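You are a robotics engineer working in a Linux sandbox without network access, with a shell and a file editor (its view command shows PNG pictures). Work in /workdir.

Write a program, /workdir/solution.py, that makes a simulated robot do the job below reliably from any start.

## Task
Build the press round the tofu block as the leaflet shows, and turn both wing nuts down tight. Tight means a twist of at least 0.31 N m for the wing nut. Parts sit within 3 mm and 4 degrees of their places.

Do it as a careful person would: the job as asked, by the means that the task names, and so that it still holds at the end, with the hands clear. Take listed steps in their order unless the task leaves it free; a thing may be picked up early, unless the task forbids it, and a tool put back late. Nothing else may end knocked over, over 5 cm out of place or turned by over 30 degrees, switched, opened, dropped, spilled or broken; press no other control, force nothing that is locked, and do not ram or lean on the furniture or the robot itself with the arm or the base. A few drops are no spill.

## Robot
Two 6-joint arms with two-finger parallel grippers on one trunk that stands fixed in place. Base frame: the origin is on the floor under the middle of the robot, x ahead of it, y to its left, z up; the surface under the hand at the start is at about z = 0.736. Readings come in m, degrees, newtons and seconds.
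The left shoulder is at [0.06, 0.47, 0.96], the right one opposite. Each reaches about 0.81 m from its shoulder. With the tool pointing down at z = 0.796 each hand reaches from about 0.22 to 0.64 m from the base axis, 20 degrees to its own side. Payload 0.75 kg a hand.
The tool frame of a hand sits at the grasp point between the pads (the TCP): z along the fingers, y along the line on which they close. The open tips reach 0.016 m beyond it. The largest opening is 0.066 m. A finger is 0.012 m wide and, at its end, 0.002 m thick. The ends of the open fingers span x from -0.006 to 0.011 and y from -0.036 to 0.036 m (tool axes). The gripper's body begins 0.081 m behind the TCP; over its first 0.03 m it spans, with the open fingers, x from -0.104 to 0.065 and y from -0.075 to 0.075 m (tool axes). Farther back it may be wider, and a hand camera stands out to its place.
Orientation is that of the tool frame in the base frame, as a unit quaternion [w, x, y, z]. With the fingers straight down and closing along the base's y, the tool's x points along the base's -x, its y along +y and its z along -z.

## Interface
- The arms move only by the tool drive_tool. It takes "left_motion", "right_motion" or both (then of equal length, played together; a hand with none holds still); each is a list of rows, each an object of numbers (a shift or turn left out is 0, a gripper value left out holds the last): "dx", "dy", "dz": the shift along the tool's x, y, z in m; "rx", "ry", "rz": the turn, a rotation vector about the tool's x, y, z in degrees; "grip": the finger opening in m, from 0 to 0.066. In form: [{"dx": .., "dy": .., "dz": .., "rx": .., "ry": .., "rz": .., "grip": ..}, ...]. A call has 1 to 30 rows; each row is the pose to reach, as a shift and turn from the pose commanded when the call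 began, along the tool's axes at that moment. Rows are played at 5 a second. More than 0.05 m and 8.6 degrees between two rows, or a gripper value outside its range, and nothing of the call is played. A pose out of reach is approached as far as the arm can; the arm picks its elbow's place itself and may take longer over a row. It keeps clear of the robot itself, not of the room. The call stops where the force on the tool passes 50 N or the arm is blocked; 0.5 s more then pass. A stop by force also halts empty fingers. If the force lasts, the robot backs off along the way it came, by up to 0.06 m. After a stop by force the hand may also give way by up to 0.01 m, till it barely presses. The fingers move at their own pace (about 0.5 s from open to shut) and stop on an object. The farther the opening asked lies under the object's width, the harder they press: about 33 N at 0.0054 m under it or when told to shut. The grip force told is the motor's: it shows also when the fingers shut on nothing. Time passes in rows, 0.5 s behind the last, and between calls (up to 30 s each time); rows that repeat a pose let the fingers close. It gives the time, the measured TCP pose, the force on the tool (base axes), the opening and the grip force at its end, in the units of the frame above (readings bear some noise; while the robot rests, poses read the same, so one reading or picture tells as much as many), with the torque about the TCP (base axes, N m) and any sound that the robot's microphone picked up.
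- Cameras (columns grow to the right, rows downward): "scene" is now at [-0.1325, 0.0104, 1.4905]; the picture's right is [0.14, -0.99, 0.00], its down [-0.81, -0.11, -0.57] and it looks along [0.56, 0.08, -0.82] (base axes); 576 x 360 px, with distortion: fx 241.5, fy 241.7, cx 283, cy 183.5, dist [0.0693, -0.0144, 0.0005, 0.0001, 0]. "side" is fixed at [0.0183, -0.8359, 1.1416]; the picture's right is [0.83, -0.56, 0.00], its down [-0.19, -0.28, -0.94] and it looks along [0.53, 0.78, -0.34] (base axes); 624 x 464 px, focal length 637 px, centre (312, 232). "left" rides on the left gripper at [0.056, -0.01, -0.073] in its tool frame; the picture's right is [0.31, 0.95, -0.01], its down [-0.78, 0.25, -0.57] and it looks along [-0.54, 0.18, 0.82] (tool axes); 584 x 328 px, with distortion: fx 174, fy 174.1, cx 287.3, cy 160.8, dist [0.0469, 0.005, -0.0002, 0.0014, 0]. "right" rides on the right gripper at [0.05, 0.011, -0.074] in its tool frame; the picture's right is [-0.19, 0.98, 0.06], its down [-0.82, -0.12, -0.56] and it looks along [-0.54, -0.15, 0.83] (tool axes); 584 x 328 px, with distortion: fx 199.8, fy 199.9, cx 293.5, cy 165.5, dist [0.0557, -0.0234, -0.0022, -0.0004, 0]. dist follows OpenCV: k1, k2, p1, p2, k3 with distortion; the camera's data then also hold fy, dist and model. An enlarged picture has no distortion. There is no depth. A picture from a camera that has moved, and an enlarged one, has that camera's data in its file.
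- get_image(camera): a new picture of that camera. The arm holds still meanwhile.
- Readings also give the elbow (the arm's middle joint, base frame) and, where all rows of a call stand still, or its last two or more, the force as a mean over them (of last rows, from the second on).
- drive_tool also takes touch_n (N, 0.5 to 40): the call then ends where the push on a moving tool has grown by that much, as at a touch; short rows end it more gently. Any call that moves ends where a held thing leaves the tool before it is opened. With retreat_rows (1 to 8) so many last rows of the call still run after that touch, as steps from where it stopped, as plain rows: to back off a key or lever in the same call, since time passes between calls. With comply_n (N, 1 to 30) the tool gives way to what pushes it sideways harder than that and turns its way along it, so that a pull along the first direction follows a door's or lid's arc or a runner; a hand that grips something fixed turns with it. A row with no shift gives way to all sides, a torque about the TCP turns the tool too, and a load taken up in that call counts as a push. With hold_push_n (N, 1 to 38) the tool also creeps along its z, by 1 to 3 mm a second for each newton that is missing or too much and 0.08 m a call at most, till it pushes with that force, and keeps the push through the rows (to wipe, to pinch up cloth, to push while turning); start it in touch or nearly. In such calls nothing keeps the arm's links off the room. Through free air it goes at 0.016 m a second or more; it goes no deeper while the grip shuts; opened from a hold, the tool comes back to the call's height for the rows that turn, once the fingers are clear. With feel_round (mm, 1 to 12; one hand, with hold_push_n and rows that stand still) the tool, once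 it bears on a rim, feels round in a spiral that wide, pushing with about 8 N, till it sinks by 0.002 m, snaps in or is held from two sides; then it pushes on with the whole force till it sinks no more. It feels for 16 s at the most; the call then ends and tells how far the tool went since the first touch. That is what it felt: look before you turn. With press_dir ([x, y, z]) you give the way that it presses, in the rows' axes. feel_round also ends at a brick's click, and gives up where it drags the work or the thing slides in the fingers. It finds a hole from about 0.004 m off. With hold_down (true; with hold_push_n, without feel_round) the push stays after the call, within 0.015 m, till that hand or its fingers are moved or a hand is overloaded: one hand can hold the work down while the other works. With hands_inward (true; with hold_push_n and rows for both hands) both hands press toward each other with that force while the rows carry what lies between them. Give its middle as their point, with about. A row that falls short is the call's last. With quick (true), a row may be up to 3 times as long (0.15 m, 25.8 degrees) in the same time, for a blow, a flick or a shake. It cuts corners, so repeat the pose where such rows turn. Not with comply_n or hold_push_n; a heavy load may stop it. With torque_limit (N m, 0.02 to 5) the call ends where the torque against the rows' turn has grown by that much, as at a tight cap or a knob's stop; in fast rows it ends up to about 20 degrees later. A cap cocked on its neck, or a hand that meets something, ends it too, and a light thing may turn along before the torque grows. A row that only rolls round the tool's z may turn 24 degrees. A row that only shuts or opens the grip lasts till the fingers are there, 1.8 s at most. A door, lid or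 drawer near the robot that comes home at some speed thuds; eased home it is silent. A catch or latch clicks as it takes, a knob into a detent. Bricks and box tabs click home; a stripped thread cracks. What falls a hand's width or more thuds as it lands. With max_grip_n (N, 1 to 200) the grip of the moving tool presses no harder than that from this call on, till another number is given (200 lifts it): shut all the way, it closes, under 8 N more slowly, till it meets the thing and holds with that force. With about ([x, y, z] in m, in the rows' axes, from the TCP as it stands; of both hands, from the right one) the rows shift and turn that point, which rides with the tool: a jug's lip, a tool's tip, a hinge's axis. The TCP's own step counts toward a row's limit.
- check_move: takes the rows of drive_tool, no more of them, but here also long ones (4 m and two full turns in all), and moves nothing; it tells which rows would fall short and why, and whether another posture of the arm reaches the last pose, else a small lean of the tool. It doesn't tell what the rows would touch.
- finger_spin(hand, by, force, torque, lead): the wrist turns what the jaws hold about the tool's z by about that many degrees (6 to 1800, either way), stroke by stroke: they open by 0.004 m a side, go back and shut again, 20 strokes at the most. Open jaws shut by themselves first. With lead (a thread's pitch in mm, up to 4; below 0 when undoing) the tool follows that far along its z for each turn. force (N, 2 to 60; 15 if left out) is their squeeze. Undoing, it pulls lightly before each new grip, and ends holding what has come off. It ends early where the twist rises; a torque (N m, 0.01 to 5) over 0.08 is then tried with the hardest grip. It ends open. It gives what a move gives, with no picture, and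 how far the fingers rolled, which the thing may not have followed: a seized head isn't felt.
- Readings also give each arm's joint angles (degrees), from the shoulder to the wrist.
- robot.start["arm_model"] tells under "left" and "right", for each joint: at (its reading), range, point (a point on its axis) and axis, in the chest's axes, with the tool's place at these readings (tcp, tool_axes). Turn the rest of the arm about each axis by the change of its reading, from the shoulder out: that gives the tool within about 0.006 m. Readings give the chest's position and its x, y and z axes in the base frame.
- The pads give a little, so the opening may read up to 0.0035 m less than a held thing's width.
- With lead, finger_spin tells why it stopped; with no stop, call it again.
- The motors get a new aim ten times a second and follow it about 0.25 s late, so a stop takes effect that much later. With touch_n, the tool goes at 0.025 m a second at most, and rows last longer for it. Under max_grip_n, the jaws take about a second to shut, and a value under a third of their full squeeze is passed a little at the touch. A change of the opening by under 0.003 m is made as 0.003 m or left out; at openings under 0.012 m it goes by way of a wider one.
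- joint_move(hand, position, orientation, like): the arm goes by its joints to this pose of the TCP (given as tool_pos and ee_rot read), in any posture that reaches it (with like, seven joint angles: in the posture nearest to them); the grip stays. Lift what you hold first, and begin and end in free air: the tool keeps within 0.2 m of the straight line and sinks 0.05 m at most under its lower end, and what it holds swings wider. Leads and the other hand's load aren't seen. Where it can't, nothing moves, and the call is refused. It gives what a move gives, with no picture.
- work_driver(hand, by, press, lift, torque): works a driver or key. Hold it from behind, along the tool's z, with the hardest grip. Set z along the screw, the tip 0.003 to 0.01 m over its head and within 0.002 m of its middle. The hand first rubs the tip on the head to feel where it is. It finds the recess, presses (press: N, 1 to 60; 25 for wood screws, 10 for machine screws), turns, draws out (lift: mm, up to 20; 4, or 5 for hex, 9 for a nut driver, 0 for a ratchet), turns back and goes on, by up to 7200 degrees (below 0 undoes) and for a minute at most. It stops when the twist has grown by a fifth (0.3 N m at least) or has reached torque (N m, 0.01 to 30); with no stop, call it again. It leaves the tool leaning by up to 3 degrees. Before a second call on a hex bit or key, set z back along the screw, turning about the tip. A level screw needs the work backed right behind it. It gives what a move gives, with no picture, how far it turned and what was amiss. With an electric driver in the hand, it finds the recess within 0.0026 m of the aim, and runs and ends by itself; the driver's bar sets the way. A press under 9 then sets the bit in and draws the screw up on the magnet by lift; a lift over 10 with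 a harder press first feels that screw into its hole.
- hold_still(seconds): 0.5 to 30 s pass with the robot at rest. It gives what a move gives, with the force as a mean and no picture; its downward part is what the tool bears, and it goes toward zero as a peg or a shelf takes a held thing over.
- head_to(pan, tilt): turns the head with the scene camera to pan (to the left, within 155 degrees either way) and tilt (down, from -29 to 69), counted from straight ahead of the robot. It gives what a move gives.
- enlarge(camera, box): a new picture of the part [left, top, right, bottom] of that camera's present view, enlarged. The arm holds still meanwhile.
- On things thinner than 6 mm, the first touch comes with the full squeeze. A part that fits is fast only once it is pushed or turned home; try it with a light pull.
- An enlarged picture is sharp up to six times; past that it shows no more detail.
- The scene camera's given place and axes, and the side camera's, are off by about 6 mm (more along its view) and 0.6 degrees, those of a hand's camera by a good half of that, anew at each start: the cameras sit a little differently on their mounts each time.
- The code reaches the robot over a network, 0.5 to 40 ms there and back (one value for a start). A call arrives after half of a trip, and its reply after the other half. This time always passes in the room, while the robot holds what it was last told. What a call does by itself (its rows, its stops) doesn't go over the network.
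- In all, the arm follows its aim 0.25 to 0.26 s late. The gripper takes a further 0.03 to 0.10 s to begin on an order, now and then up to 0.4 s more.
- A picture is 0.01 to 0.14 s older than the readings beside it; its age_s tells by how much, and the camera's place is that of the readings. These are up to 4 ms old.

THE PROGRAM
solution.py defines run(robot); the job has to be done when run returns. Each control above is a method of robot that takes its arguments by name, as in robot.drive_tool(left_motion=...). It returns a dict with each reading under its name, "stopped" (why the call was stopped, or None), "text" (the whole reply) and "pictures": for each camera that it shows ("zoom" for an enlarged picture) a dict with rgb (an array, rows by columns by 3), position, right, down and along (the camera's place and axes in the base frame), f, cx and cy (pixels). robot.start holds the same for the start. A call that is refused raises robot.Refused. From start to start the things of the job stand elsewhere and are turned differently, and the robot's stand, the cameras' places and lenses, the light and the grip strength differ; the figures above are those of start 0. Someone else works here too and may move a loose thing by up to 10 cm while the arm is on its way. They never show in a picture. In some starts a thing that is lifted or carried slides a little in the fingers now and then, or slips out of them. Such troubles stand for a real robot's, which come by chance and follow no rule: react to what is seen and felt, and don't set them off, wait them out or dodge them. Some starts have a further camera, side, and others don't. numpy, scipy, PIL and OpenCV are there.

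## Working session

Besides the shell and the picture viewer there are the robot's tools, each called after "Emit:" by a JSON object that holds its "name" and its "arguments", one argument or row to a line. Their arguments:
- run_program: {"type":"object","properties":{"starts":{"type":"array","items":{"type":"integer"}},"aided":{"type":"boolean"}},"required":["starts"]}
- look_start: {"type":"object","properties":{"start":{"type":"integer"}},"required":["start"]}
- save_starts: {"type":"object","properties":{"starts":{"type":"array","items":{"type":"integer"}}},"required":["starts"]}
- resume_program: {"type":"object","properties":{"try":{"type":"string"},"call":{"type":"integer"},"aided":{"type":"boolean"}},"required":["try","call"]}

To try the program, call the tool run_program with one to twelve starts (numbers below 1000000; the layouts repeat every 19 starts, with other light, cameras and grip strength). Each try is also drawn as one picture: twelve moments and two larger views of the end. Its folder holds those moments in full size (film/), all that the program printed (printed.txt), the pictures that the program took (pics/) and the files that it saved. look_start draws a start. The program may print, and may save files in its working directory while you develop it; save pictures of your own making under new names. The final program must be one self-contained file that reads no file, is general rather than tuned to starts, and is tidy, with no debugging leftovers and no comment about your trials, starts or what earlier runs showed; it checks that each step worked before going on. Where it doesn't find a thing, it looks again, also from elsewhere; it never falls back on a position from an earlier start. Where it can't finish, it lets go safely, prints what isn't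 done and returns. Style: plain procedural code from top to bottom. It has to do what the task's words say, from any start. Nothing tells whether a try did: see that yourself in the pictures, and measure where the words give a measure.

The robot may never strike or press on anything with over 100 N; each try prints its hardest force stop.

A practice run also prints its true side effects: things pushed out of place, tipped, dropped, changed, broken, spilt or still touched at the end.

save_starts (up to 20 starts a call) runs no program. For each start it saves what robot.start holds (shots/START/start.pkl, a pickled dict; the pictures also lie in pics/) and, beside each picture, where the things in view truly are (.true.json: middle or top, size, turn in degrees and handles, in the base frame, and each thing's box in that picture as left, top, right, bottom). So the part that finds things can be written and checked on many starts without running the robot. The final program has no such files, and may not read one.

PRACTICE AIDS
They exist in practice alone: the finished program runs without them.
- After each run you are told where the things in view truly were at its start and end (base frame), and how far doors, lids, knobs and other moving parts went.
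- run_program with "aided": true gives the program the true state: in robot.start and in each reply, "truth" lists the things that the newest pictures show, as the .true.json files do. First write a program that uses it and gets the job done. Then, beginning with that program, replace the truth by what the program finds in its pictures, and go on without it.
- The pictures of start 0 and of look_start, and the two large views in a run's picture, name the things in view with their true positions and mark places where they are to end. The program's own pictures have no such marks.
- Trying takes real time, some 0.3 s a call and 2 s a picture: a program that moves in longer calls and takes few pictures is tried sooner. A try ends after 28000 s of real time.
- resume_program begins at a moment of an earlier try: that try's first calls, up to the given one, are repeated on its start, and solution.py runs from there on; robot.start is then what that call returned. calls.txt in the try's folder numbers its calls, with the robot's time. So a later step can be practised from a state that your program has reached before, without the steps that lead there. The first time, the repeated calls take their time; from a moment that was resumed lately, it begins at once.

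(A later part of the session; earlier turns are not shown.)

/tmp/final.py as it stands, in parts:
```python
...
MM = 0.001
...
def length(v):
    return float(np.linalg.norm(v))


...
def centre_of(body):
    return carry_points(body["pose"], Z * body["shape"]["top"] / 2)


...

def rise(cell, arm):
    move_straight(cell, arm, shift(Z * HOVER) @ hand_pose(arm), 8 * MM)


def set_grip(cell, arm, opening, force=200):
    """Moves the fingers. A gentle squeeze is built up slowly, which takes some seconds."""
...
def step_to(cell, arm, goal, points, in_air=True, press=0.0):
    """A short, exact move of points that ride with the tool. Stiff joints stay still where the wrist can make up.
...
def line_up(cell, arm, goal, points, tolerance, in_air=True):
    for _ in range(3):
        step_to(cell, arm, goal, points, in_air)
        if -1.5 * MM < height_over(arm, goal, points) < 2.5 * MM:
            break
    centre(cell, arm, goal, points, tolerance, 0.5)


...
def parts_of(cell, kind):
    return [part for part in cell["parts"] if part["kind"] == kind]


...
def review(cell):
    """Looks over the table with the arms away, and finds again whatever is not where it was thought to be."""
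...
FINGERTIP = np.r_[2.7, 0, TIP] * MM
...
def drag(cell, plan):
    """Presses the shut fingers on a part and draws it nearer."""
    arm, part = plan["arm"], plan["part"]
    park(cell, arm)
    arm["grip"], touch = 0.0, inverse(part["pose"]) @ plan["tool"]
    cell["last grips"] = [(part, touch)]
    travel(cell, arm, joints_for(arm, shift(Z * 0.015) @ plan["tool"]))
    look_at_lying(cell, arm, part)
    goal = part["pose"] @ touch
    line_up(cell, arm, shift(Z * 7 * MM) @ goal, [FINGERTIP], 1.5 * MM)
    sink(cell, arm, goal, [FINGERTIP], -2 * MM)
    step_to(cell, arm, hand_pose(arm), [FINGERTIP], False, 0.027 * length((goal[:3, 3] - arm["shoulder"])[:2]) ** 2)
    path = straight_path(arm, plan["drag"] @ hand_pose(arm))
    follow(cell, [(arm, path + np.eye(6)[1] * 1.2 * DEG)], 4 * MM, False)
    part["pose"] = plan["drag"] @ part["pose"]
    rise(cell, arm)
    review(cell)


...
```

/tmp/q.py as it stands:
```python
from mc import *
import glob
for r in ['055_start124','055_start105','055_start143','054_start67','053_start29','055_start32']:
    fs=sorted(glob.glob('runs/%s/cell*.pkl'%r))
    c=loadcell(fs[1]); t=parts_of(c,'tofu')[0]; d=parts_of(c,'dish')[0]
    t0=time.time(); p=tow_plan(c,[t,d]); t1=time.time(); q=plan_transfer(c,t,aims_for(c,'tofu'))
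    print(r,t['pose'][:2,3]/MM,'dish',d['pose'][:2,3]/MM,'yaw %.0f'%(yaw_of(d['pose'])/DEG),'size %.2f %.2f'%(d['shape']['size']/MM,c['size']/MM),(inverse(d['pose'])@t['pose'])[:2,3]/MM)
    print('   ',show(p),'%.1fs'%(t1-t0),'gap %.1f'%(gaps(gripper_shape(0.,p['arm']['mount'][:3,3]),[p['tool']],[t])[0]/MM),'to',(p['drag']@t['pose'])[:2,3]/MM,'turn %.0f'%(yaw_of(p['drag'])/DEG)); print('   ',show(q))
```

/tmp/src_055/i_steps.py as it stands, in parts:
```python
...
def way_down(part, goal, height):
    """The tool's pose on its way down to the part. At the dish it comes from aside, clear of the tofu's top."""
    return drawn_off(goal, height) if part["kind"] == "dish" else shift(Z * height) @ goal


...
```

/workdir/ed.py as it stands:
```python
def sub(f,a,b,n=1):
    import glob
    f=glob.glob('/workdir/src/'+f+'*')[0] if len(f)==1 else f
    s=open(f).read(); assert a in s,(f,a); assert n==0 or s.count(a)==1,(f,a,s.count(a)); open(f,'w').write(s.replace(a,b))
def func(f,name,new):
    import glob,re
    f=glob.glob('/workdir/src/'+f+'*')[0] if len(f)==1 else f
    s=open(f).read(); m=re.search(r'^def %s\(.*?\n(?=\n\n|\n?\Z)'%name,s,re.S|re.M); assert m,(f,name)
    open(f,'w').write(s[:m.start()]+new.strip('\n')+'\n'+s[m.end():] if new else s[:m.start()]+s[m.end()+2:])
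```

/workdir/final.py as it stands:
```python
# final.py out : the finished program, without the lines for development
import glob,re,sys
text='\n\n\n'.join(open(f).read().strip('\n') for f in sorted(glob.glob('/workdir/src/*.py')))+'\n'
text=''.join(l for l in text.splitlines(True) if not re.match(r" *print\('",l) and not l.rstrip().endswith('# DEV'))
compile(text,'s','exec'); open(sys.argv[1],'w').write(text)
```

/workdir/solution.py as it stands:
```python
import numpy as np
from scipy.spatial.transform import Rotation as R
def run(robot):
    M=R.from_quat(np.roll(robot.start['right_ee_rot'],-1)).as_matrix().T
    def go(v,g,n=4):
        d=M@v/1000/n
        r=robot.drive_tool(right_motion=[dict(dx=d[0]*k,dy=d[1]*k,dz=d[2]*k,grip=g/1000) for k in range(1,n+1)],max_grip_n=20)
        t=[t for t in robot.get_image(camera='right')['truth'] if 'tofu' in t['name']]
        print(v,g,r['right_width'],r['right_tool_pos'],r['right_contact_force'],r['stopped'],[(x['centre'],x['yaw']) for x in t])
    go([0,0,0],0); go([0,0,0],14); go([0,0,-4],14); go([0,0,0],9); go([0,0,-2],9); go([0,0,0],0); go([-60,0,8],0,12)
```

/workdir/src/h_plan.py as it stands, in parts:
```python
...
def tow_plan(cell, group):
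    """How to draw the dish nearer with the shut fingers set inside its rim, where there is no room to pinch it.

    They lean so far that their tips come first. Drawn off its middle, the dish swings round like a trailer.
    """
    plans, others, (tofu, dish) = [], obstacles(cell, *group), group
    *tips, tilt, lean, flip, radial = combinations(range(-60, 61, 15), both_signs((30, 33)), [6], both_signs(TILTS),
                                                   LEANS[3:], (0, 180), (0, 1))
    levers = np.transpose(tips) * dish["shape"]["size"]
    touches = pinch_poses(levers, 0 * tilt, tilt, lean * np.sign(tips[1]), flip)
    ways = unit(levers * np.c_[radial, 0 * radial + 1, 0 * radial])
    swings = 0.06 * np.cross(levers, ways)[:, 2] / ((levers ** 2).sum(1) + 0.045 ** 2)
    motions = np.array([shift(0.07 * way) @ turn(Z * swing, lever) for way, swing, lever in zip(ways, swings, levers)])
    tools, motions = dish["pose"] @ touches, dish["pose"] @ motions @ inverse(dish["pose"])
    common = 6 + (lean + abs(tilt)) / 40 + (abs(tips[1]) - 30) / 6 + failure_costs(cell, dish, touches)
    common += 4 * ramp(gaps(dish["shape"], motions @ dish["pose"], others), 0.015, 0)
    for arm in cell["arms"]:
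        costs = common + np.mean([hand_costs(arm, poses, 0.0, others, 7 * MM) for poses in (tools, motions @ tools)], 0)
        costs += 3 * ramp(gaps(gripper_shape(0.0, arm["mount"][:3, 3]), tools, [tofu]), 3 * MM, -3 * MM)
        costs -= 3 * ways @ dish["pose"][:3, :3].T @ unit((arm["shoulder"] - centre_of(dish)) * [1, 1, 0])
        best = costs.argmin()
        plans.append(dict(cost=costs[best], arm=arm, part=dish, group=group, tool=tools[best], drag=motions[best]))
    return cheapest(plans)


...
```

```bash
cd /workdir; export PYTHONPATH=$PYTHONPATH:/workdir
cat > /tmp/e.py <<'EOF'
from ed import *
sub('h','range(-60, 61, 15)','range(-63, 64, 18)')
sub('h','[tofu]), 3 * MM, -3 * MM)','[tofu]), 6 * MM, -3 * MM)')
sub('h','common = 6 + (lean','common = 5.5 + (lean')
sub('i','''    goal = part["pose"] @ touch
    line_up(cell, arm, way_down(part, goal, 7 * MM), [FINGERTIP], 1.5 * MM)
''','''    goal, start = part["pose"] @ touch, centre_of(part)
    step_to(cell, arm, way_down(part, goal, 0.015), [FINGERTIP])
    line_up(cell, arm, way_down(part, goal, 7 * MM), [FINGERTIP], 1.5 * MM)
''')
sub('i','''    rise(cell, arm)
    review(cell)
''','''    rise(cell, arm)
    review(cell)
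    if any(length(centre_of(other) - start) < 0.015 for other in parts_of(cell, part["kind"])):
        cell["failed grips"].append((part["kind"], touch))
''')
EOF
python /tmp/e.py && python /tmp/q.py 2>&1 | tail -18; python final.py solution.py; python lint.py solution.py; awk 'length>120' solution.py; wc -l solution.py; python -c "import solution"; grep -n "print(" solution.py; cp solution.py final_b.txt
```

```text
055_start124 [665. -78.] dish [670. -71.] yaw 92 size 1.01 1.08 [-7.  5.]
    dish 6.1 right DRAG at [-45.  33.   6.] slant 36 z [ 59.   2. -81.] by [ 73. 300.] 3.0s gap 1.5 to [611. -99.] turn -30
    dish 6.1 right DRAG at [-45.  33.   6.] slant 36 z [ 59.   2. -81.] by [ 73. 300.]
055_start105 [666. -84.] dish [669. -75.] yaw 95 size 0.97 1.08 [-9.  3.]
    dish 6.2 right DRAG at [-9. 32.  6.] slant 42 z [ 67.   6. -74.] by [-66. -24.] 3.1s gap 0.4 to [ 601. -108.] turn -0
    dish 6.2 right DRAG at [-9. 32.  6.] slant 42 z [ 67.   6. -74.] by [-66. -24.]
055_start143 [664. -76.] dish [667. -66.] yaw 96 size 0.97 1.08 [-9.  4.]
    dish 6.5 right DRAG at [-9. 32.  6.] slant 42 z [ 67.   7. -74.] by [-65. -25.] 3.3s gap -0.4 to [ 599. -101.] turn -0
    dish 6.5 right DRAG at [-9. 32.  6.] slant 42 z [ 67.   7. -74.] by [-65. -25.]
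054_start67 [674. -97.] dish [675. -89.] yaw 93 size 0.99 1.08 [-7.  1.]
    dish 5.1 right DRAG at [-45.  33.   6.] slant 36 z [ 59.   3. -81.] by [ 84. 300.] 3.3s gap 3.6 to [ 619. -120.] turn -30
    dish 5.1 right DRAG at [-45.  33.   6.] slant 36 z [ 59.   3. -81.] by [ 84. 300.]
053_start29 [683. -88.] dish [686. -79.] yaw 92 size 0.97 1.08 [-8.  2.]
    dish 5.2 right DRAG at [-61.  32.   6.] slant 36 z [ 59.   2. -81.] by [ 95. 314.] 3.0s gap 3.6 to [ 637. -112.] turn -31
    dish 5.2 right DRAG at [-61.  32.   6.] slant 36 z [ 59.   2. -81.] by [ 95. 314.]
055_start32 [ 713. -103.] dish [698. -98.] yaw 94 size 1.01 0.94 [ -5. -15.]
    dish 4.4 right DRAG at [ 9. 30.  6.] slant 37 z [ 46.  39. -80.] by [ -75. -124.] 2.9s gap 19.5 to [645. -99.] turn 10
    dish 4.4 right DRAG at [ 9. 30.  6.] slant 37 z [ 46.  39. -80.] by [ -75. -124.]
2832 solution.py
2800:            print(f"Trouble in letting go: {trouble}.")
2807:    print(f"Not done: {', '.join(faults)}." if faults else "The press is built and both nuts are tight.")
2826:            print(f"Trouble: {trouble}.")
```

Emit:
{"name": "run_program", "arguments": {
  "starts": [256,257,258,259,260,261,262,263,264,265,266,267],
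  "aided": false
}}

```text
start 256: the program ran to its end; ended at 2206 s after 1475 calls; force stops 0; side effects: none; picture: runs/058_start256/film.png
truly, at the start (base frame, m): press base middle [0.473, -0.066, 0.811], turned -100.0 degrees; tofu block middle [0.639, -0.119, 0.765], turned 64.0 degrees; narrow side board middle [0.404, 0.199, 0.751], turned -106.0 degrees; narrow side board middle [0.521, 0.208, 0.751], turned -76.0 degrees; wide end board middle [0.505, -0.254, 0.761], turned 13.0 degrees; wide end board middle [0.575, -0.31, 0.761], turned 4.0 degrees; wide side board middle [0.586, 0.183, 0.761], turned -92.0 degrees; wide side board middle [0.663, 0.199, 0.761], turned -91.0 degrees; narrow end board middle [0.529, -0.358, 0.751], turned -7.0 degrees; narrow end board middle [0.425, -0.433, 0.751], turned 20.0 degrees; pressing plate middle [0.691, -0.297, 0.758], turned -81.0 degrees; cross bar middle [0.7, 0.166, 0.75], turned -93.0 degrees; press collar middle [0.474, 0.365, 0.746], turned -130.0 degrees; press collar middle [0.533, 0.391, 0.746], turned -71.0 degrees; wing nut middle [0.568, -0.505, 0.751], turned -86.0 degrees; wing nut middle [0.704, -0.447, 0.751], turned -43.0 degrees
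truly, at the end (base frame, m): press base middle [0.354, -0.033, 0.811], turned -97.0 degrees; tofu block middle [0.353, -0.033, 0.787], turned 83.0 degrees; narrow side board middle [0.318, -0.029, 0.773], turned 83.0 degrees; narrow side board middle [0.389, -0.037, 0.773], turned -97.0 degrees; wide end board middle [0.346, -0.101, 0.783], turned 174.0 degrees; wide end board middle [0.361, 0.034, 0.783], turned -6.0 degrees; wide side board middle [0.318, -0.03, 0.804], turned -97.0 degrees; wide side board middle [0.389, -0.037, 0.804], turned -96.0 degrees; narrow end board middle [0.362, 0.034, 0.814], turned -6.0 degrees; narrow end board middle [0.346, -0.101, 0.814], turned -6.0 degrees; pressing plate middle [0.353, -0.034, 0.825], turned -97.0 degrees; cross bar middle [0.353, -0.034, 0.851], turned -96.0 degrees; press collar middle [0.341, -0.138, 0.866], turned 111.0 degrees; press collar middle [0.365, 0.07, 0.866], turned -72.0 degrees; wing nut middle [0.341, -0.137, 0.881], turned 48.0 degrees; wing nut middle [0.366, 0.071, 0.881], turned 50.0 degrees
The press is built and both nuts are tight.

start 257: the program ran to its end; ended at 2408 s after 1591 calls; force stops 0; side effects: none; picture: runs/058_start257/film.png
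truly, at the start (base frame, m): press base middle [0.472, -0.052, 0.817], turned -98.0 degrees; tofu block middle [0.672, -0.08, 0.768], turned 94.0 degrees; narrow side board middle [0.422, 0.201, 0.753], turned -109.0 degrees; narrow side board middle [0.48, 0.222, 0.753], turned -90.0 degrees; wide end board middle [0.471, -0.232, 0.764], turned 9.0 degrees; wide end board middle [0.466, -0.267, 0.764], turned 2.0 degrees; wide side board middle [0.557, 0.189, 0.764], turned -62.0 degrees; wide side board middle [0.635, 0.194, 0.764], turned -90.0 degrees; narrow end board middle [0.562, -0.327, 0.753], turned -8.0 degrees; narrow end board middle [0.435, -0.393, 0.753], turned 15.0 degrees; pressing plate middle [0.684, -0.242, 0.761], turned -84.0 degrees; cross bar middle [0.696, 0.25, 0.752], turned -82.0 degrees; press collar middle [0.578, 0.349, 0.748], turned -81.0 degrees; press collar middle [0.549, 0.432, 0.748], turned -125.0 degrees; wing nut middle [0.577, -0.407, 0.753], turned -70.0 degrees; wing nut middle [0.677, -0.363, 0.753], turned -103.0 degrees
truly, at the end (base frame, m): press base middle [0.361, -0.034, 0.817], turned -91.0 degrees; tofu block middle [0.361, -0.034, 0.792], turned 89.0 degrees; narrow side board middle [0.399, -0.034, 0.777], turned -90.0 degrees; narrow side board middle [0.323, -0.035, 0.777], turned -90.0 degrees; wide end board middle [0.361, 0.038, 0.788], turned 0.0 degrees; wide end board middle [0.361, -0.106, 0.788], turned -180.0 degrees; wide side board middle [0.323, -0.034, 0.809], turned -90.0 degrees; wide side board middle [0.398, -0.034, 0.809], turned -90.0 degrees; narrow end board middle [0.361, 0.038, 0.82], turned 0.0 degrees; narrow end board middle [0.361, -0.106, 0.82], turned 0.0 degrees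; pressing plate middle [0.361, -0.033, 0.832], turned -90.0 degrees; cross bar middle [0.36, -0.032, 0.86], turned -91.0 degrees; press collar middle [0.362, 0.078, 0.875], turned -171.0 degrees; press collar middle [0.359, -0.144, 0.875], turned 144.0 degrees; wing nut middle [0.359, -0.145, 0.891], turned -105.0 degrees; wing nut middle [0.362, 0.077, 0.891], turned 65.0 degrees
Trouble: the dish is not where it was.
Trouble: the dish is not where it was.
Trouble: stopped in row 9 (right hand): the held thing left the tool; the commanded pose is now the measured one.
Trouble: the nut is not where it was.
The press is built and both nuts are tight.

start 258: the program ran to its end; ended at 2350 s after 1576 calls; force stops 0; side effects: none; picture: runs/058_start258/film.png
truly, at the start (base frame, m): press base middle [0.487, -0.076, 0.811], turned -106.0 degrees; tofu block middle [0.631, -0.133, 0.767], turned 77.0 degrees; narrow side board middle [0.451, 0.185, 0.753], turned -70.0 degrees; narrow side board middle [0.549, 0.197, 0.753], turned -96.0 degrees; wide end board middle [0.48, -0.263, 0.762], turned 25.0 degrees; wide end board middle [0.531, -0.353, 0.762], turned -1.0 degrees; wide side board middle [0.575, 0.149, 0.762], turned -100.0 degrees; wide side board middle [0.633, 0.177, 0.762], turned -100.0 degrees; narrow end board middle [0.451, -0.389, 0.753], turned 7.0 degrees; narrow end board middle [0.575, -0.442, 0.753], turned -26.0 degrees; pressing plate middle [0.655, -0.294, 0.76], turned -97.0 degrees; cross bar middle [0.692, 0.117, 0.752], turned -85.0 degrees; press collar middle [0.541, 0.324, 0.748], turned -72.0 degrees; press collar middle [0.646, 0.312, 0.748], turned -84.0 degrees; wing nut middle [0.537,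 -0.52, 0.753], turned -63.0 degrees; wing nut middle [0.637, -0.416, 0.753], turned -85.0 degrees
truly, at the end (base frame, m): press base middle [0.356, -0.031, 0.811], turned -89.0 degrees; tofu block middle [0.356, -0.031, 0.788], turned 91.0 degrees; narrow side board middle [0.39, -0.031, 0.774], turned -89.0 degrees; narrow side board middle [0.322, -0.032, 0.774], turned -89.0 degrees; wide end board middle [0.357, -0.098, 0.784], turned -179.0 degrees; wide end board middle [0.355, 0.035, 0.784], turned -179.0 degrees; wide side board middle [0.391, -0.031, 0.804], turned -89.0 degrees; wide side board middle [0.321, -0.032, 0.804], turned -89.0 degrees; narrow end board middle [0.358, -0.098, 0.814], turned 1.0 degrees; narrow end board middle [0.355, 0.034, 0.814], turned 1.0 degrees; pressing plate middle [0.355, -0.032, 0.825], turned -89.0 degrees; cross bar middle [0.356, -0.03, 0.85], turned -89.0 degrees; press collar middle [0.354, 0.071, 0.864], turned -11.0 degrees; press collar middle [0.358, -0.133, 0.864], turned -2.0 degrees; wing nut middle [0.358, -0.133, 0.879], turned 41.0 degrees; wing nut middle [0.354, 0.071, 0.879], turned 40.0 degrees
Trouble: stopped in row 9 (left hand): the held thing left the tool; the commanded pose is now the measured one.
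Trouble: stopped in row 27 (left hand): the held thing left the tool; the commanded pose is now the measured one.
Trouble: the collar is not where it was.
The press is built and both nuts are tight.

start 259: the program ran to its end; ended at 2824 s after 1919 calls; force stops 0; side effects: none; picture: runs/058_start259/film.png
truly, at the start (base frame, m): press base middle [0.484, -0.07, 0.817], turned -88.0 degrees; tofu block middle [0.681, -0.057, 0.77], turned -89.0 degrees; narrow side board middle [0.362, 0.138, 0.755], turned -93.0 degrees; narrow side board middle [0.423, 0.211, 0.755], turned -67.0 degrees; wide end board middle [0.489, -0.255, 0.765], turned 2.0 degrees; wide end board middle [0.523, -0.296, 0.765], turned -1.0 degrees; wide side board middle [0.578, 0.206, 0.765], turned -101.0 degrees; wide side board middle [0.632, 0.17, 0.765], turned -98.0 degrees; narrow end board middle [0.499, -0.334, 0.755], turned 10.0 degrees; narrow end board middle [0.461, -0.437, 0.755], turned 20.0 degrees; pressing plate middle [0.694, -0.305, 0.762], turned -94.0 degrees; cross bar middle [0.703, 0.191, 0.754], turned -105.0 degrees; press collar middle [0.471, 0.354, 0.75], turned -102.0 degrees; press collar middle [0.54, 0.36, 0.75], turned -84.0 degrees; wing nut middle [0.565, -0.482, 0.755], turned -55.0 degrees; wing nut middle [0.675, -0.427, 0.755], turned -66.0 degrees
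truly, at the end (base frame, m): press base middle [0.352, -0.014, 0.817], turned -106.0 degrees; tofu block middle [0.353, -0.012, 0.793], turned -106.0 degrees; narrow side board middle [0.316, -0.004, 0.778], turned 74.0 degrees; narrow side board middle [0.388, -0.024, 0.778], turned -105.0 degrees; wide end board middle [0.371, 0.054, 0.789], turned 164.0 degrees; wide end board middle [0.333, -0.082, 0.789], turned 164.0 degrees; wide side board middle [0.316, -0.005, 0.81], turned -105.0 degrees; wide side board middle [0.387, -0.025, 0.81], turned -105.0 degrees; narrow end board middle [0.37, 0.053, 0.82], turned 165.0 degrees; narrow end board middle [0.333, -0.083, 0.82], turned -16.0 degrees; pressing plate middle [0.351, -0.013, 0.832], turned -105.0 degrees; cross bar middle [0.352, -0.014, 0.859], turned -106.0 degrees; press collar middle [0.322, -0.118, 0.874], turned -42.0 degrees; press collar middle [0.381, 0.09, 0.874], turned -178.0 degrees; wing nut middle [0.323, -0.118, 0.889], turned -132.0 degrees; wing nut middle [0.382, 0.09, 0.889], turned -43.0 degrees
Trouble: the wide end does not go into its place.
Trouble: the narrow end is not where it was.
The press is built and both nuts are tight.

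start 260: the program ran to its end; ended at 2110 s after 1141 calls; force stops 0; side effects: none; picture: runs/058_start260/film.png
truly, at the start (base frame, m): press base middle [0.489, -0.04, 0.813], turned -99.0 degrees; tofu block middle [0.704, -0.099, 0.771], turned 97.0 degrees; narrow side board middle [0.369, 0.066, 0.757], turned -61.0 degrees; narrow side board middle [0.48, 0.195, 0.757], turned -125.0 degrees; wide end board middle [0.597, -0.202, 0.767], turned 16.0 degrees; wide end board middle [0.425, -0.282, 0.767], turned 0.0 degrees; wide side board middle [0.573, 0.209, 0.767], turned -80.0 degrees; wide side board middle [0.607, 0.206, 0.767], turned -78.0 degrees; narrow end board middle [0.511, -0.334, 0.757], turned -13.0 degrees; narrow end board middle [0.44, -0.232, 0.757], turned 1.0 degrees; pressing plate middle [0.709, -0.248, 0.764], turned -101.0 degrees; cross bar middle [0.672, 0.166, 0.756], turned -96.0 degrees; press collar middle [0.679, 0.321, 0.753], turned -76.0 degrees; press collar middle [0.492, 0.37, 0.753], turned -61.0 degrees; wing nut middle [0.516, -0.444, 0.757], turned -43.0 degrees; wing nut middle [0.636, -0.356, 0.757], turned -78.0 degrees
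truly, at the end (base frame, m): press base middle [0.345, -0.064, 0.813], turned -91.0 degrees; tofu block middle [0.346, -0.064, 0.791], turned 89.0 degrees; narrow side board middle [0.311, -0.064, 0.778], turned 89.0 degrees; narrow side board middle [0.377, -0.065, 0.778], turned -92.0 degrees; wide end board middle [0.346, -0.001, 0.787], turned -1.0 degrees; wide end board middle [0.343, -0.127, 0.787], turned 179.0 degrees; wide side board middle [0.312, -0.063, 0.806], turned -91.0 degrees; wide side board middle [0.377, -0.064, 0.806], turned -91.0 degrees; narrow end board middle [0.346, 0.0, 0.816], turned -1.0 degrees; narrow end board middle [0.343, -0.127, 0.816], turned -1.0 degrees; pressing plate middle [0.346, -0.062, 0.825], turned -91.0 degrees; cross bar middle [0.345, -0.063, 0.849], turned -92.0 degrees; press collar middle [0.343, -0.16, 0.863], turned -150.0 degrees; press collar middle [0.347, 0.033, 0.863], turned -29.0 degrees; wing nut middle [0.516, -0.444, 0.757], turned -43.0 degrees; wing nut middle [0.636, -0.356, 0.757], turned -78.0 degrees
Trouble: the narrow side has been moved.
Trouble: the collar does not sit down in its place.
Trouble: no collar is found where a hand can take it.
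Trouble: no collar is found where a hand can take it.
Trouble: no collar is found where a hand can take it.
Trouble: no collar is found where a hand can take it.
Trouble: no collar is found where a hand can take it.
Not done: collar, nut, dish, tightening, the dish is not back in its place.

start 261: the program ran to its end; ended at 2519 s after 1675 calls; force stops 0; side effects: none; picture: runs/058_start261/film.png
truly, at the start (base frame, m): press base middle [0.503, -0.085, 0.809], turned -89.0 degrees; tofu block middle [0.658, -0.088, 0.761], turned 99.0 degrees; narrow side board middle [0.466, 0.182, 0.747], turned -103.0 degrees; narrow side board middle [0.509, 0.193, 0.747], turned -104.0 degrees; wide end board middle [0.532, -0.276, 0.757], turned -20.0 degrees; wide end board middle [0.47, -0.309, 0.757], turned 5.0 degrees; wide side board middle [0.579, 0.168, 0.757], turned -82.0 degrees; wide side board middle [0.627, 0.13, 0.757], turned -87.0 degrees; narrow end board middle [0.439, -0.354, 0.747], turned -13.0 degrees; narrow end board middle [0.439, -0.437, 0.747], turned -1.0 degrees; pressing plate middle [0.663, -0.263, 0.754], turned -67.0 degrees; cross bar middle [0.691, 0.197, 0.746], turned -92.0 degrees; press collar middle [0.546, 0.327, 0.741], turned -69.0 degrees; press collar middle [0.646, 0.322, 0.741], turned -122.0 degrees; wing nut middle [0.545, -0.476, 0.747], turned -14.0 degrees; wing nut middle [0.691, -0.433, 0.747], turned -57.0 degrees
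truly, at the end (base frame, m): press base middle [0.348, -0.029, 0.809], turned -98.0 degrees; tofu block middle [0.349, -0.028, 0.784], turned 82.0 degrees; narrow side board middle [0.312, -0.024, 0.77], turned -97.0 degrees; narrow side board middle [0.385, -0.034, 0.77], turned -97.0 degrees; wide end board middle [0.34, -0.099, 0.78], turned -7.0 degrees; wide end board middle [0.357, 0.041, 0.78], turned 173.0 degrees; wide side board middle [0.312, -0.024, 0.801], turned -97.0 degrees; wide side board middle [0.385, -0.033, 0.801], turned -97.0 degrees; narrow end board middle [0.357, 0.041, 0.812], turned -7.0 degrees; narrow end board middle [0.34, -0.099, 0.812], turned -7.0 degrees; pressing plate middle [0.349, -0.029, 0.822], turned -97.0 degrees; cross bar middle [0.349, -0.03, 0.849], turned -98.0 degrees; press collar middle [0.362, 0.078, 0.864], turned -50.0 degrees; press collar middle [0.333, -0.137, 0.864], turned 94.0 degrees; wing nut middle [0.333, -0.137, 0.879], turned -43.0 degrees; wing nut middle [0.363, 0.078, 0.88], turned 27.0 degrees
Trouble: the wide side has slid in the fingers.
Trouble: the plate is not where it was.
The press is built and both nuts are tight.

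start 262: the program ran to its end; ended at 2222 s after 1469 calls; force stops 0; side effects: none; picture: runs/058_start262/film.png
truly, at the start (base frame, m): press base middle [0.479, -0.062, 0.801], turned -94.0 degrees; tofu block middle [0.68, -0.123, 0.76], turned 95.0 degrees; narrow side board middle [0.438, 0.196, 0.747], turned -115.0 degrees; narrow side board middle [0.498, 0.249, 0.747], turned -86.0 degrees; wide end board middle [0.502, -0.238, 0.756], turned 21.0 degrees; wide end board middle [0.503, -0.289, 0.756], turned -1.0 degrees; wide side board middle [0.566, 0.225, 0.756], turned -87.0 degrees; wide side board middle [0.636, 0.138, 0.756], turned -98.0 degrees; narrow end board middle [0.582, -0.365, 0.747], turned -3.0 degrees; narrow end board middle [0.589, -0.434, 0.747], turned -17.0 degrees; pressing plate middle [0.617, -0.245, 0.753], turned -67.0 degrees; cross bar middle [0.678, 0.102, 0.746], turned -104.0 degrees; press collar middle [0.653, 0.259, 0.742], turned -126.0 degrees; press collar middle [0.536, 0.358, 0.742], turned -131.0 degrees; wing nut middle [0.457, -0.452, 0.747], turned -88.0 degrees; wing nut middle [0.517, -0.453, 0.747], turned -89.0 degrees
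truly, at the end (base frame, m): press base middle [0.35, -0.034, 0.801], turned -94.0 degrees; tofu block middle [0.351, -0.033, 0.78], turned 86.0 degrees; narrow side board middle [0.383, -0.037, 0.767], turned -94.0 degrees; narrow side board middle [0.318, -0.032, 0.767], turned -94.0 degrees; wide end board middle [0.346, -0.096, 0.776], turned -4.0 degrees; wide end board middle [0.354, 0.028, 0.776], turned -4.0 degrees; wide side board middle [0.383, -0.036, 0.795], turned -94.0 degrees; wide side board middle [0.318, -0.032, 0.795], turned -94.0 degrees; narrow end board middle [0.354, 0.028, 0.804], turned -4.0 degrees; narrow end board middle [0.346, -0.096, 0.804], turned 176.0 degrees; pressing plate middle [0.351, -0.033, 0.814], turned -94.0 degrees; cross bar middle [0.349, -0.034, 0.838], turned -94.0 degrees; press collar middle [0.345, -0.129, 0.851], turned -110.0 degrees; press collar middle [0.356, 0.061, 0.851], turned -137.0 degrees; wing nut middle [0.344, -0.129, 0.865], turned -97.0 degrees; wing nut middle [0.357, 0.061, 0.865], turned -89.0 degrees
Trouble: the narrow side does not sit down in its place.
The press is built and both nuts are tight.

start 263: the program ran to its end; ended at 2199 s after 1437 calls; force stops 0; side effects: none; picture: runs/058_start263/film.png
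truly, at the start (base frame, m): press base middle [0.524, -0.008, 0.813], turned -100.0 degrees; tofu block middle [0.668, -0.251, 0.767], turned -80.0 degrees; narrow side board middle [0.371, 0.094, 0.753], turned -110.0 degrees; narrow side board middle [0.487, 0.238, 0.753], turned -82.0 degrees; wide end board middle [0.48, -0.213, 0.763], turned 20.0 degrees; wide end board middle [0.439, -0.283, 0.763], turned 13.0 degrees; wide side board middle [0.569, 0.233, 0.763], turned -99.0 degrees; wide side board middle [0.629, 0.221, 0.763], turned -94.0 degrees; narrow end board middle [0.514, -0.345, 0.753], turned -11.0 degrees; narrow end board middle [0.436, -0.4, 0.753], turned 7.0 degrees; pressing plate middle [0.656, -0.037, 0.76], turned 85.0 degrees; cross bar middle [0.711, 0.218, 0.752], turned -92.0 degrees; press collar middle [0.434, 0.365, 0.748], turned -94.0 degrees; press collar middle [0.472, 0.407, 0.748], turned -83.0 degrees; wing nut middle [0.532, -0.486, 0.753], turned -84.0 degrees; wing nut middle [0.747, -0.407, 0.753], turned -39.0 degrees
truly, at the end (base frame, m): press base middle [0.342, -0.023, 0.813], turned -97.0 degrees; tofu block middle [0.343, -0.023, 0.79], turned -97.0 degrees; narrow side board middle [0.307, -0.019, 0.776], turned -97.0 degrees; narrow side board middle [0.378, -0.028, 0.776], turned -97.0 degrees; wide end board middle [0.351, 0.044, 0.786], turned 173.0 degrees; wide end board middle [0.334, -0.091, 0.786], turned 173.0 degrees; wide side board middle [0.307, -0.019, 0.806], turned -97.0 degrees; wide side board middle [0.377, -0.028, 0.806], turned -97.0 degrees; narrow end board middle [0.351, 0.045, 0.816], turned -7.0 degrees; narrow end board middle [0.334, -0.091, 0.816], turned -7.0 degrees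; pressing plate middle [0.343, -0.023, 0.827], turned 83.0 degrees; cross bar middle [0.343, -0.023, 0.854], turned -97.0 degrees; press collar middle [0.33, -0.127, 0.868], turned 116.0 degrees; press collar middle [0.355, 0.08, 0.868], turned -23.0 degrees; wing nut middle [0.329, -0.127, 0.883], turned -3.0 degrees; wing nut middle [0.355, 0.081, 0.883], turned -137.0 degrees
Trouble: the dish has shifted.
Trouble: the nut is not seen in the fingers.
The press is built and both nuts are tight.

start 264: the program ran to its end; ended at 2232 s after 1500 calls; force stops 0; side effects: none; picture: runs/058_start264/film.png
truly, at the start (base frame, m): press base middle [0.475, 0.032, 0.8], turned -85.0 degrees; tofu block middle [0.651, 0.041, 0.756], turned -67.0 degrees; narrow side board middle [0.291, 0.255, 0.742], turned -112.0 degrees; narrow side board middle [0.409, 0.34, 0.742], turned -76.0 degrees; wide end board middle [0.486, -0.129, 0.752], turned -8.0 degrees; wide end board middle [0.506, -0.17, 0.752], turned -10.0 degrees; wide side board middle [0.536, 0.285, 0.752], turned -84.0 degrees; wide side board middle [0.571, 0.302, 0.752], turned -87.0 degrees; narrow end board middle [0.52, -0.231, 0.742], turned 2.0 degrees; narrow end board middle [0.46, -0.299, 0.742], turned 19.0 degrees; pressing plate middle [0.687, -0.12, 0.749], turned -110.0 degrees; cross bar middle [0.638, 0.287, 0.741], turned -92.0 degrees; press collar middle [0.475, 0.412, 0.737], turned -40.0 degrees; press collar middle [0.573, 0.5, 0.737], turned -73.0 degrees; wing nut middle [0.49, -0.358, 0.742], turned -72.0 degrees; wing nut middle [0.726, -0.326, 0.742], turned -87.0 degrees
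truly, at the end (base frame, m): press base middle [0.355, -0.03, 0.8], turned -91.0 degrees; tofu block middle [0.354, -0.029, 0.778], turned -91.0 degrees; narrow side board middle [0.32, -0.029, 0.764], turned 88.0 degrees; narrow side board middle [0.389, -0.032, 0.764], turned -92.0 degrees; wide end board middle [0.352, -0.097, 0.774], turned -2.0 degrees; wide end board middle [0.356, 0.036, 0.774], turned -2.0 degrees; wide side board middle [0.389, -0.031, 0.794], turned 88.0 degrees; wide side board middle [0.319, -0.029, 0.794], turned 88.0 degrees; narrow end board middle [0.356, 0.037, 0.803], turned -2.0 degrees; narrow end board middle [0.352, -0.097, 0.803], turned -2.0 degrees; pressing plate middle [0.354, -0.031, 0.814], turned -91.0 degrees; cross bar middle [0.354, -0.029, 0.84], turned -92.0 degrees; press collar middle [0.352, -0.132, 0.854], turned 141.0 degrees; press collar middle [0.358, 0.072, 0.854], turned -142.0 degrees; wing nut middle [0.352, -0.132, 0.869], turned -134.0 degrees; wing nut middle [0.357, 0.073, 0.869], turned -146.0 degrees
Trouble: the collar is not seen in the fingers.
The press is built and both nuts are tight.

start 265: the program ran to its end; ended at 2194 s after 1485 calls; force stops 0; side effects: none; picture: runs/058_start265/film.png
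truly, at the start (base frame, m): press base middle [0.504, -0.075, 0.811], turned -98.0 degrees; tofu block middle [0.644, -0.12, 0.766], turned -99.0 degrees; narrow side board middle [0.449, 0.214, 0.752], turned -58.0 degrees; narrow side board middle [0.52, 0.191, 0.752], turned -76.0 degrees; wide end board middle [0.473, -0.25, 0.762], turned -14.0 degrees; wide end board middle [0.462, -0.305, 0.762], turned 14.0 degrees; wide side board middle [0.584, 0.208, 0.762], turned -89.0 degrees; wide side board middle [0.622, 0.135, 0.762], turned -92.0 degrees; narrow end board middle [0.434, -0.36, 0.752], turned -14.0 degrees; narrow end board middle [0.53, -0.434, 0.752], turned 2.0 degrees; pressing plate middle [0.634, -0.306, 0.759], turned -88.0 degrees; cross bar middle [0.669, 0.189, 0.751], turned -86.0 degrees; press collar middle [0.455, 0.341, 0.747], turned -78.0 degrees; press collar middle [0.586, 0.333, 0.747], turned -130.0 degrees; wing nut middle [0.594, -0.477, 0.752], turned -77.0 degrees; wing nut middle [0.691, -0.467, 0.752], turned -23.0 degrees
truly, at the end (base frame, m): press base middle [0.356, -0.038, 0.811], turned -93.0 degrees; tofu block middle [0.356, -0.039, 0.787], turned -94.0 degrees; narrow side board middle [0.321, -0.037, 0.774], turned -92.0 degrees; narrow side board middle [0.391, -0.04, 0.774], turned -93.0 degrees; wide end board middle [0.359, 0.029, 0.784], turned 177.0 degrees; wide end board middle [0.353, -0.106, 0.784], turned 178.0 degrees; wide side board middle [0.321, -0.037, 0.804], turned -93.0 degrees; wide side board middle [0.391, -0.04, 0.804], turned -93.0 degrees; narrow end board middle [0.36, 0.029, 0.814], turned 177.0 degrees; narrow end board middle [0.353, -0.105, 0.814], turned -3.0 degrees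; pressing plate middle [0.355, -0.038, 0.824], turned -93.0 degrees; cross bar middle [0.356, -0.038, 0.85], turned -93.0 degrees; press collar middle [0.361, 0.065, 0.864], turned -150.0 degrees; press collar middle [0.35, -0.141, 0.864], turned -110.0 degrees; wing nut middle [0.35, -0.142, 0.879], turned 53.0 degrees; wing nut middle [0.361, 0.065, 0.879], turned -81.0 degrees
Trouble: stopped in row 7 (right hand): the arm was blocked; the commanded pose is now the measured one.
Trouble: the bar has been moved.
The press is built and both nuts are tight.

start 266: the program ran to its end; ended at 2026 s after 1311 calls; force stops 0; side effects: none; picture: runs/058_start266/film.png
truly, at the start (base frame, m): press base middle [0.459, -0.061, 0.808], turned -88.0 degrees; tofu block middle [0.627, -0.06, 0.761], turned 99.0 degrees; narrow side board middle [0.411, 0.181, 0.747], turned -97.0 degrees; narrow side board middle [0.48, 0.213, 0.747], turned -110.0 degrees; wide end board middle [0.433, -0.247, 0.757], turned 7.0 degrees; wide end board middle [0.39, -0.29, 0.757], turned -25.0 degrees; wide side board middle [0.57, 0.168, 0.757], turned -94.0 degrees; wide side board middle [0.616, 0.169, 0.757], turned -90.0 degrees; narrow end board middle [0.426, -0.342, 0.747], turned 5.0 degrees; narrow end board middle [0.474, -0.399, 0.747], turned -6.0 degrees; pressing plate middle [0.624, -0.236, 0.754], turned -63.0 degrees; cross bar middle [0.69, 0.232, 0.746], turned -107.0 degrees; press collar middle [0.517, 0.362, 0.742], turned -59.0 degrees; press collar middle [0.544, 0.313, 0.742], turned -84.0 degrees; wing nut middle [0.487, -0.465, 0.747], turned -88.0 degrees; wing nut middle [0.627, -0.422, 0.747], turned -55.0 degrees
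truly, at the end (base frame, m): press base middle [0.349, -0.037, 0.808], turned -93.0 degrees; tofu block middle [0.348, -0.036, 0.784], turned 86.0 degrees; narrow side board middle [0.385, -0.039, 0.769], turned -93.0 degrees; narrow side board middle [0.313, -0.035, 0.769], turned 87.0 degrees; wide end board middle [0.345, -0.106, 0.78], turned -4.0 degrees; wide end board middle [0.353, 0.032, 0.78], turned 176.0 degrees; wide side board middle [0.313, -0.035, 0.8], turned -93.0 degrees; wide side board middle [0.385, -0.04, 0.8], turned -93.0 degrees; narrow end board middle [0.345, -0.107, 0.811], turned -3.0 degrees; narrow end board middle [0.353, 0.032, 0.811], turned -3.0 degrees; pressing plate middle [0.348, -0.036, 0.822], turned -93.0 degrees; cross bar middle [0.349, -0.039, 0.849], turned -93.0 degrees; press collar middle [0.355, 0.069, 0.863], turned -53.0 degrees; press collar middle [0.343, -0.144, 0.863], turned 162.0 degrees; wing nut middle [0.342, -0.143, 0.879], turned 139.0 degrees; wing nut middle [0.355, 0.069, 0.879], turned 128.0 degrees
The press is built and both nuts are tight.

start 267: the program ran to its end; ended at 3084 s after 1987 calls; force stops 0; side effects: none; picture: runs/058_start267/film.png
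truly, at the start (base frame, m): press base middle [0.482, -0.063, 0.823], turned -101.0 degrees; tofu block middle [0.67, -0.082, 0.774], turned 102.0 degrees; narrow side board middle [0.451, 0.187, 0.759], turned -87.0 degrees; narrow side board middle [0.527, 0.252, 0.759], turned -100.0 degrees; wide end board middle [0.526, -0.24, 0.77], turned 2.0 degrees; wide end board middle [0.466, -0.296, 0.77], turned -13.0 degrees; wide side board middle [0.583, 0.189, 0.77], turned -97.0 degrees; wide side board middle [0.638, 0.149, 0.77], turned -90.0 degrees; narrow end board middle [0.516, -0.34, 0.759], turned 10.0 degrees; narrow end board middle [0.614, -0.387, 0.759], turned -6.0 degrees; pressing plate middle [0.646, -0.292, 0.766], turned -105.0 degrees; cross bar middle [0.721, 0.155, 0.758], turned -95.0 degrees; press collar middle [0.642, 0.281, 0.753], turned -95.0 degrees; press collar middle [0.728, 0.327, 0.753], turned -49.0 degrees; wing nut middle [0.702, -0.362, 0.759], turned -64.0 degrees; wing nut middle [0.614, -0.439, 0.759], turned -96.0 degrees
truly, at the end (base frame, m): press base middle [0.337, -0.031, 0.823], turned -93.0 degrees; tofu block middle [0.338, -0.032, 0.797], turned 87.0 degrees; narrow side board middle [0.375, -0.034, 0.783], turned -93.0 degrees; narrow side board middle [0.299, -0.03, 0.783], turned -93.0 degrees; wide end board middle [0.334, -0.104, 0.793], turned 177.0 degrees; wide end board middle [0.341, 0.04, 0.793], turned 177.0 degrees; wide side board middle [0.375, -0.033, 0.815], turned -93.0 degrees; wide side board middle [0.3, -0.03, 0.815], turned -93.0 degrees; narrow end board middle [0.341, 0.041, 0.826], turned 178.0 degrees; narrow end board middle [0.334, -0.104, 0.826], turned -3.0 degrees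; pressing plate middle [0.338, -0.03, 0.836], turned -93.0 degrees; cross bar middle [0.338, -0.031, 0.864], turned -93.0 degrees; press collar middle [0.343, 0.08, 0.879], turned -132.0 degrees; press collar middle [0.332, -0.142, 0.879], turned -124.0 degrees; wing nut middle [0.331, -0.142, 0.895], turned -163.0 degrees; wing nut middle [0.343, 0.08, 0.895], turned 18.0 degrees
Trouble: the narrow end is not where it was.
Trouble: the narrow end sits badly in the fingers.
Trouble: stopped in row 6 (right hand): the held thing left the tool; the commanded pose is now the measured one.
Trouble: the nut could not be brought within reach.
The press is built and both nuts are tight.
```

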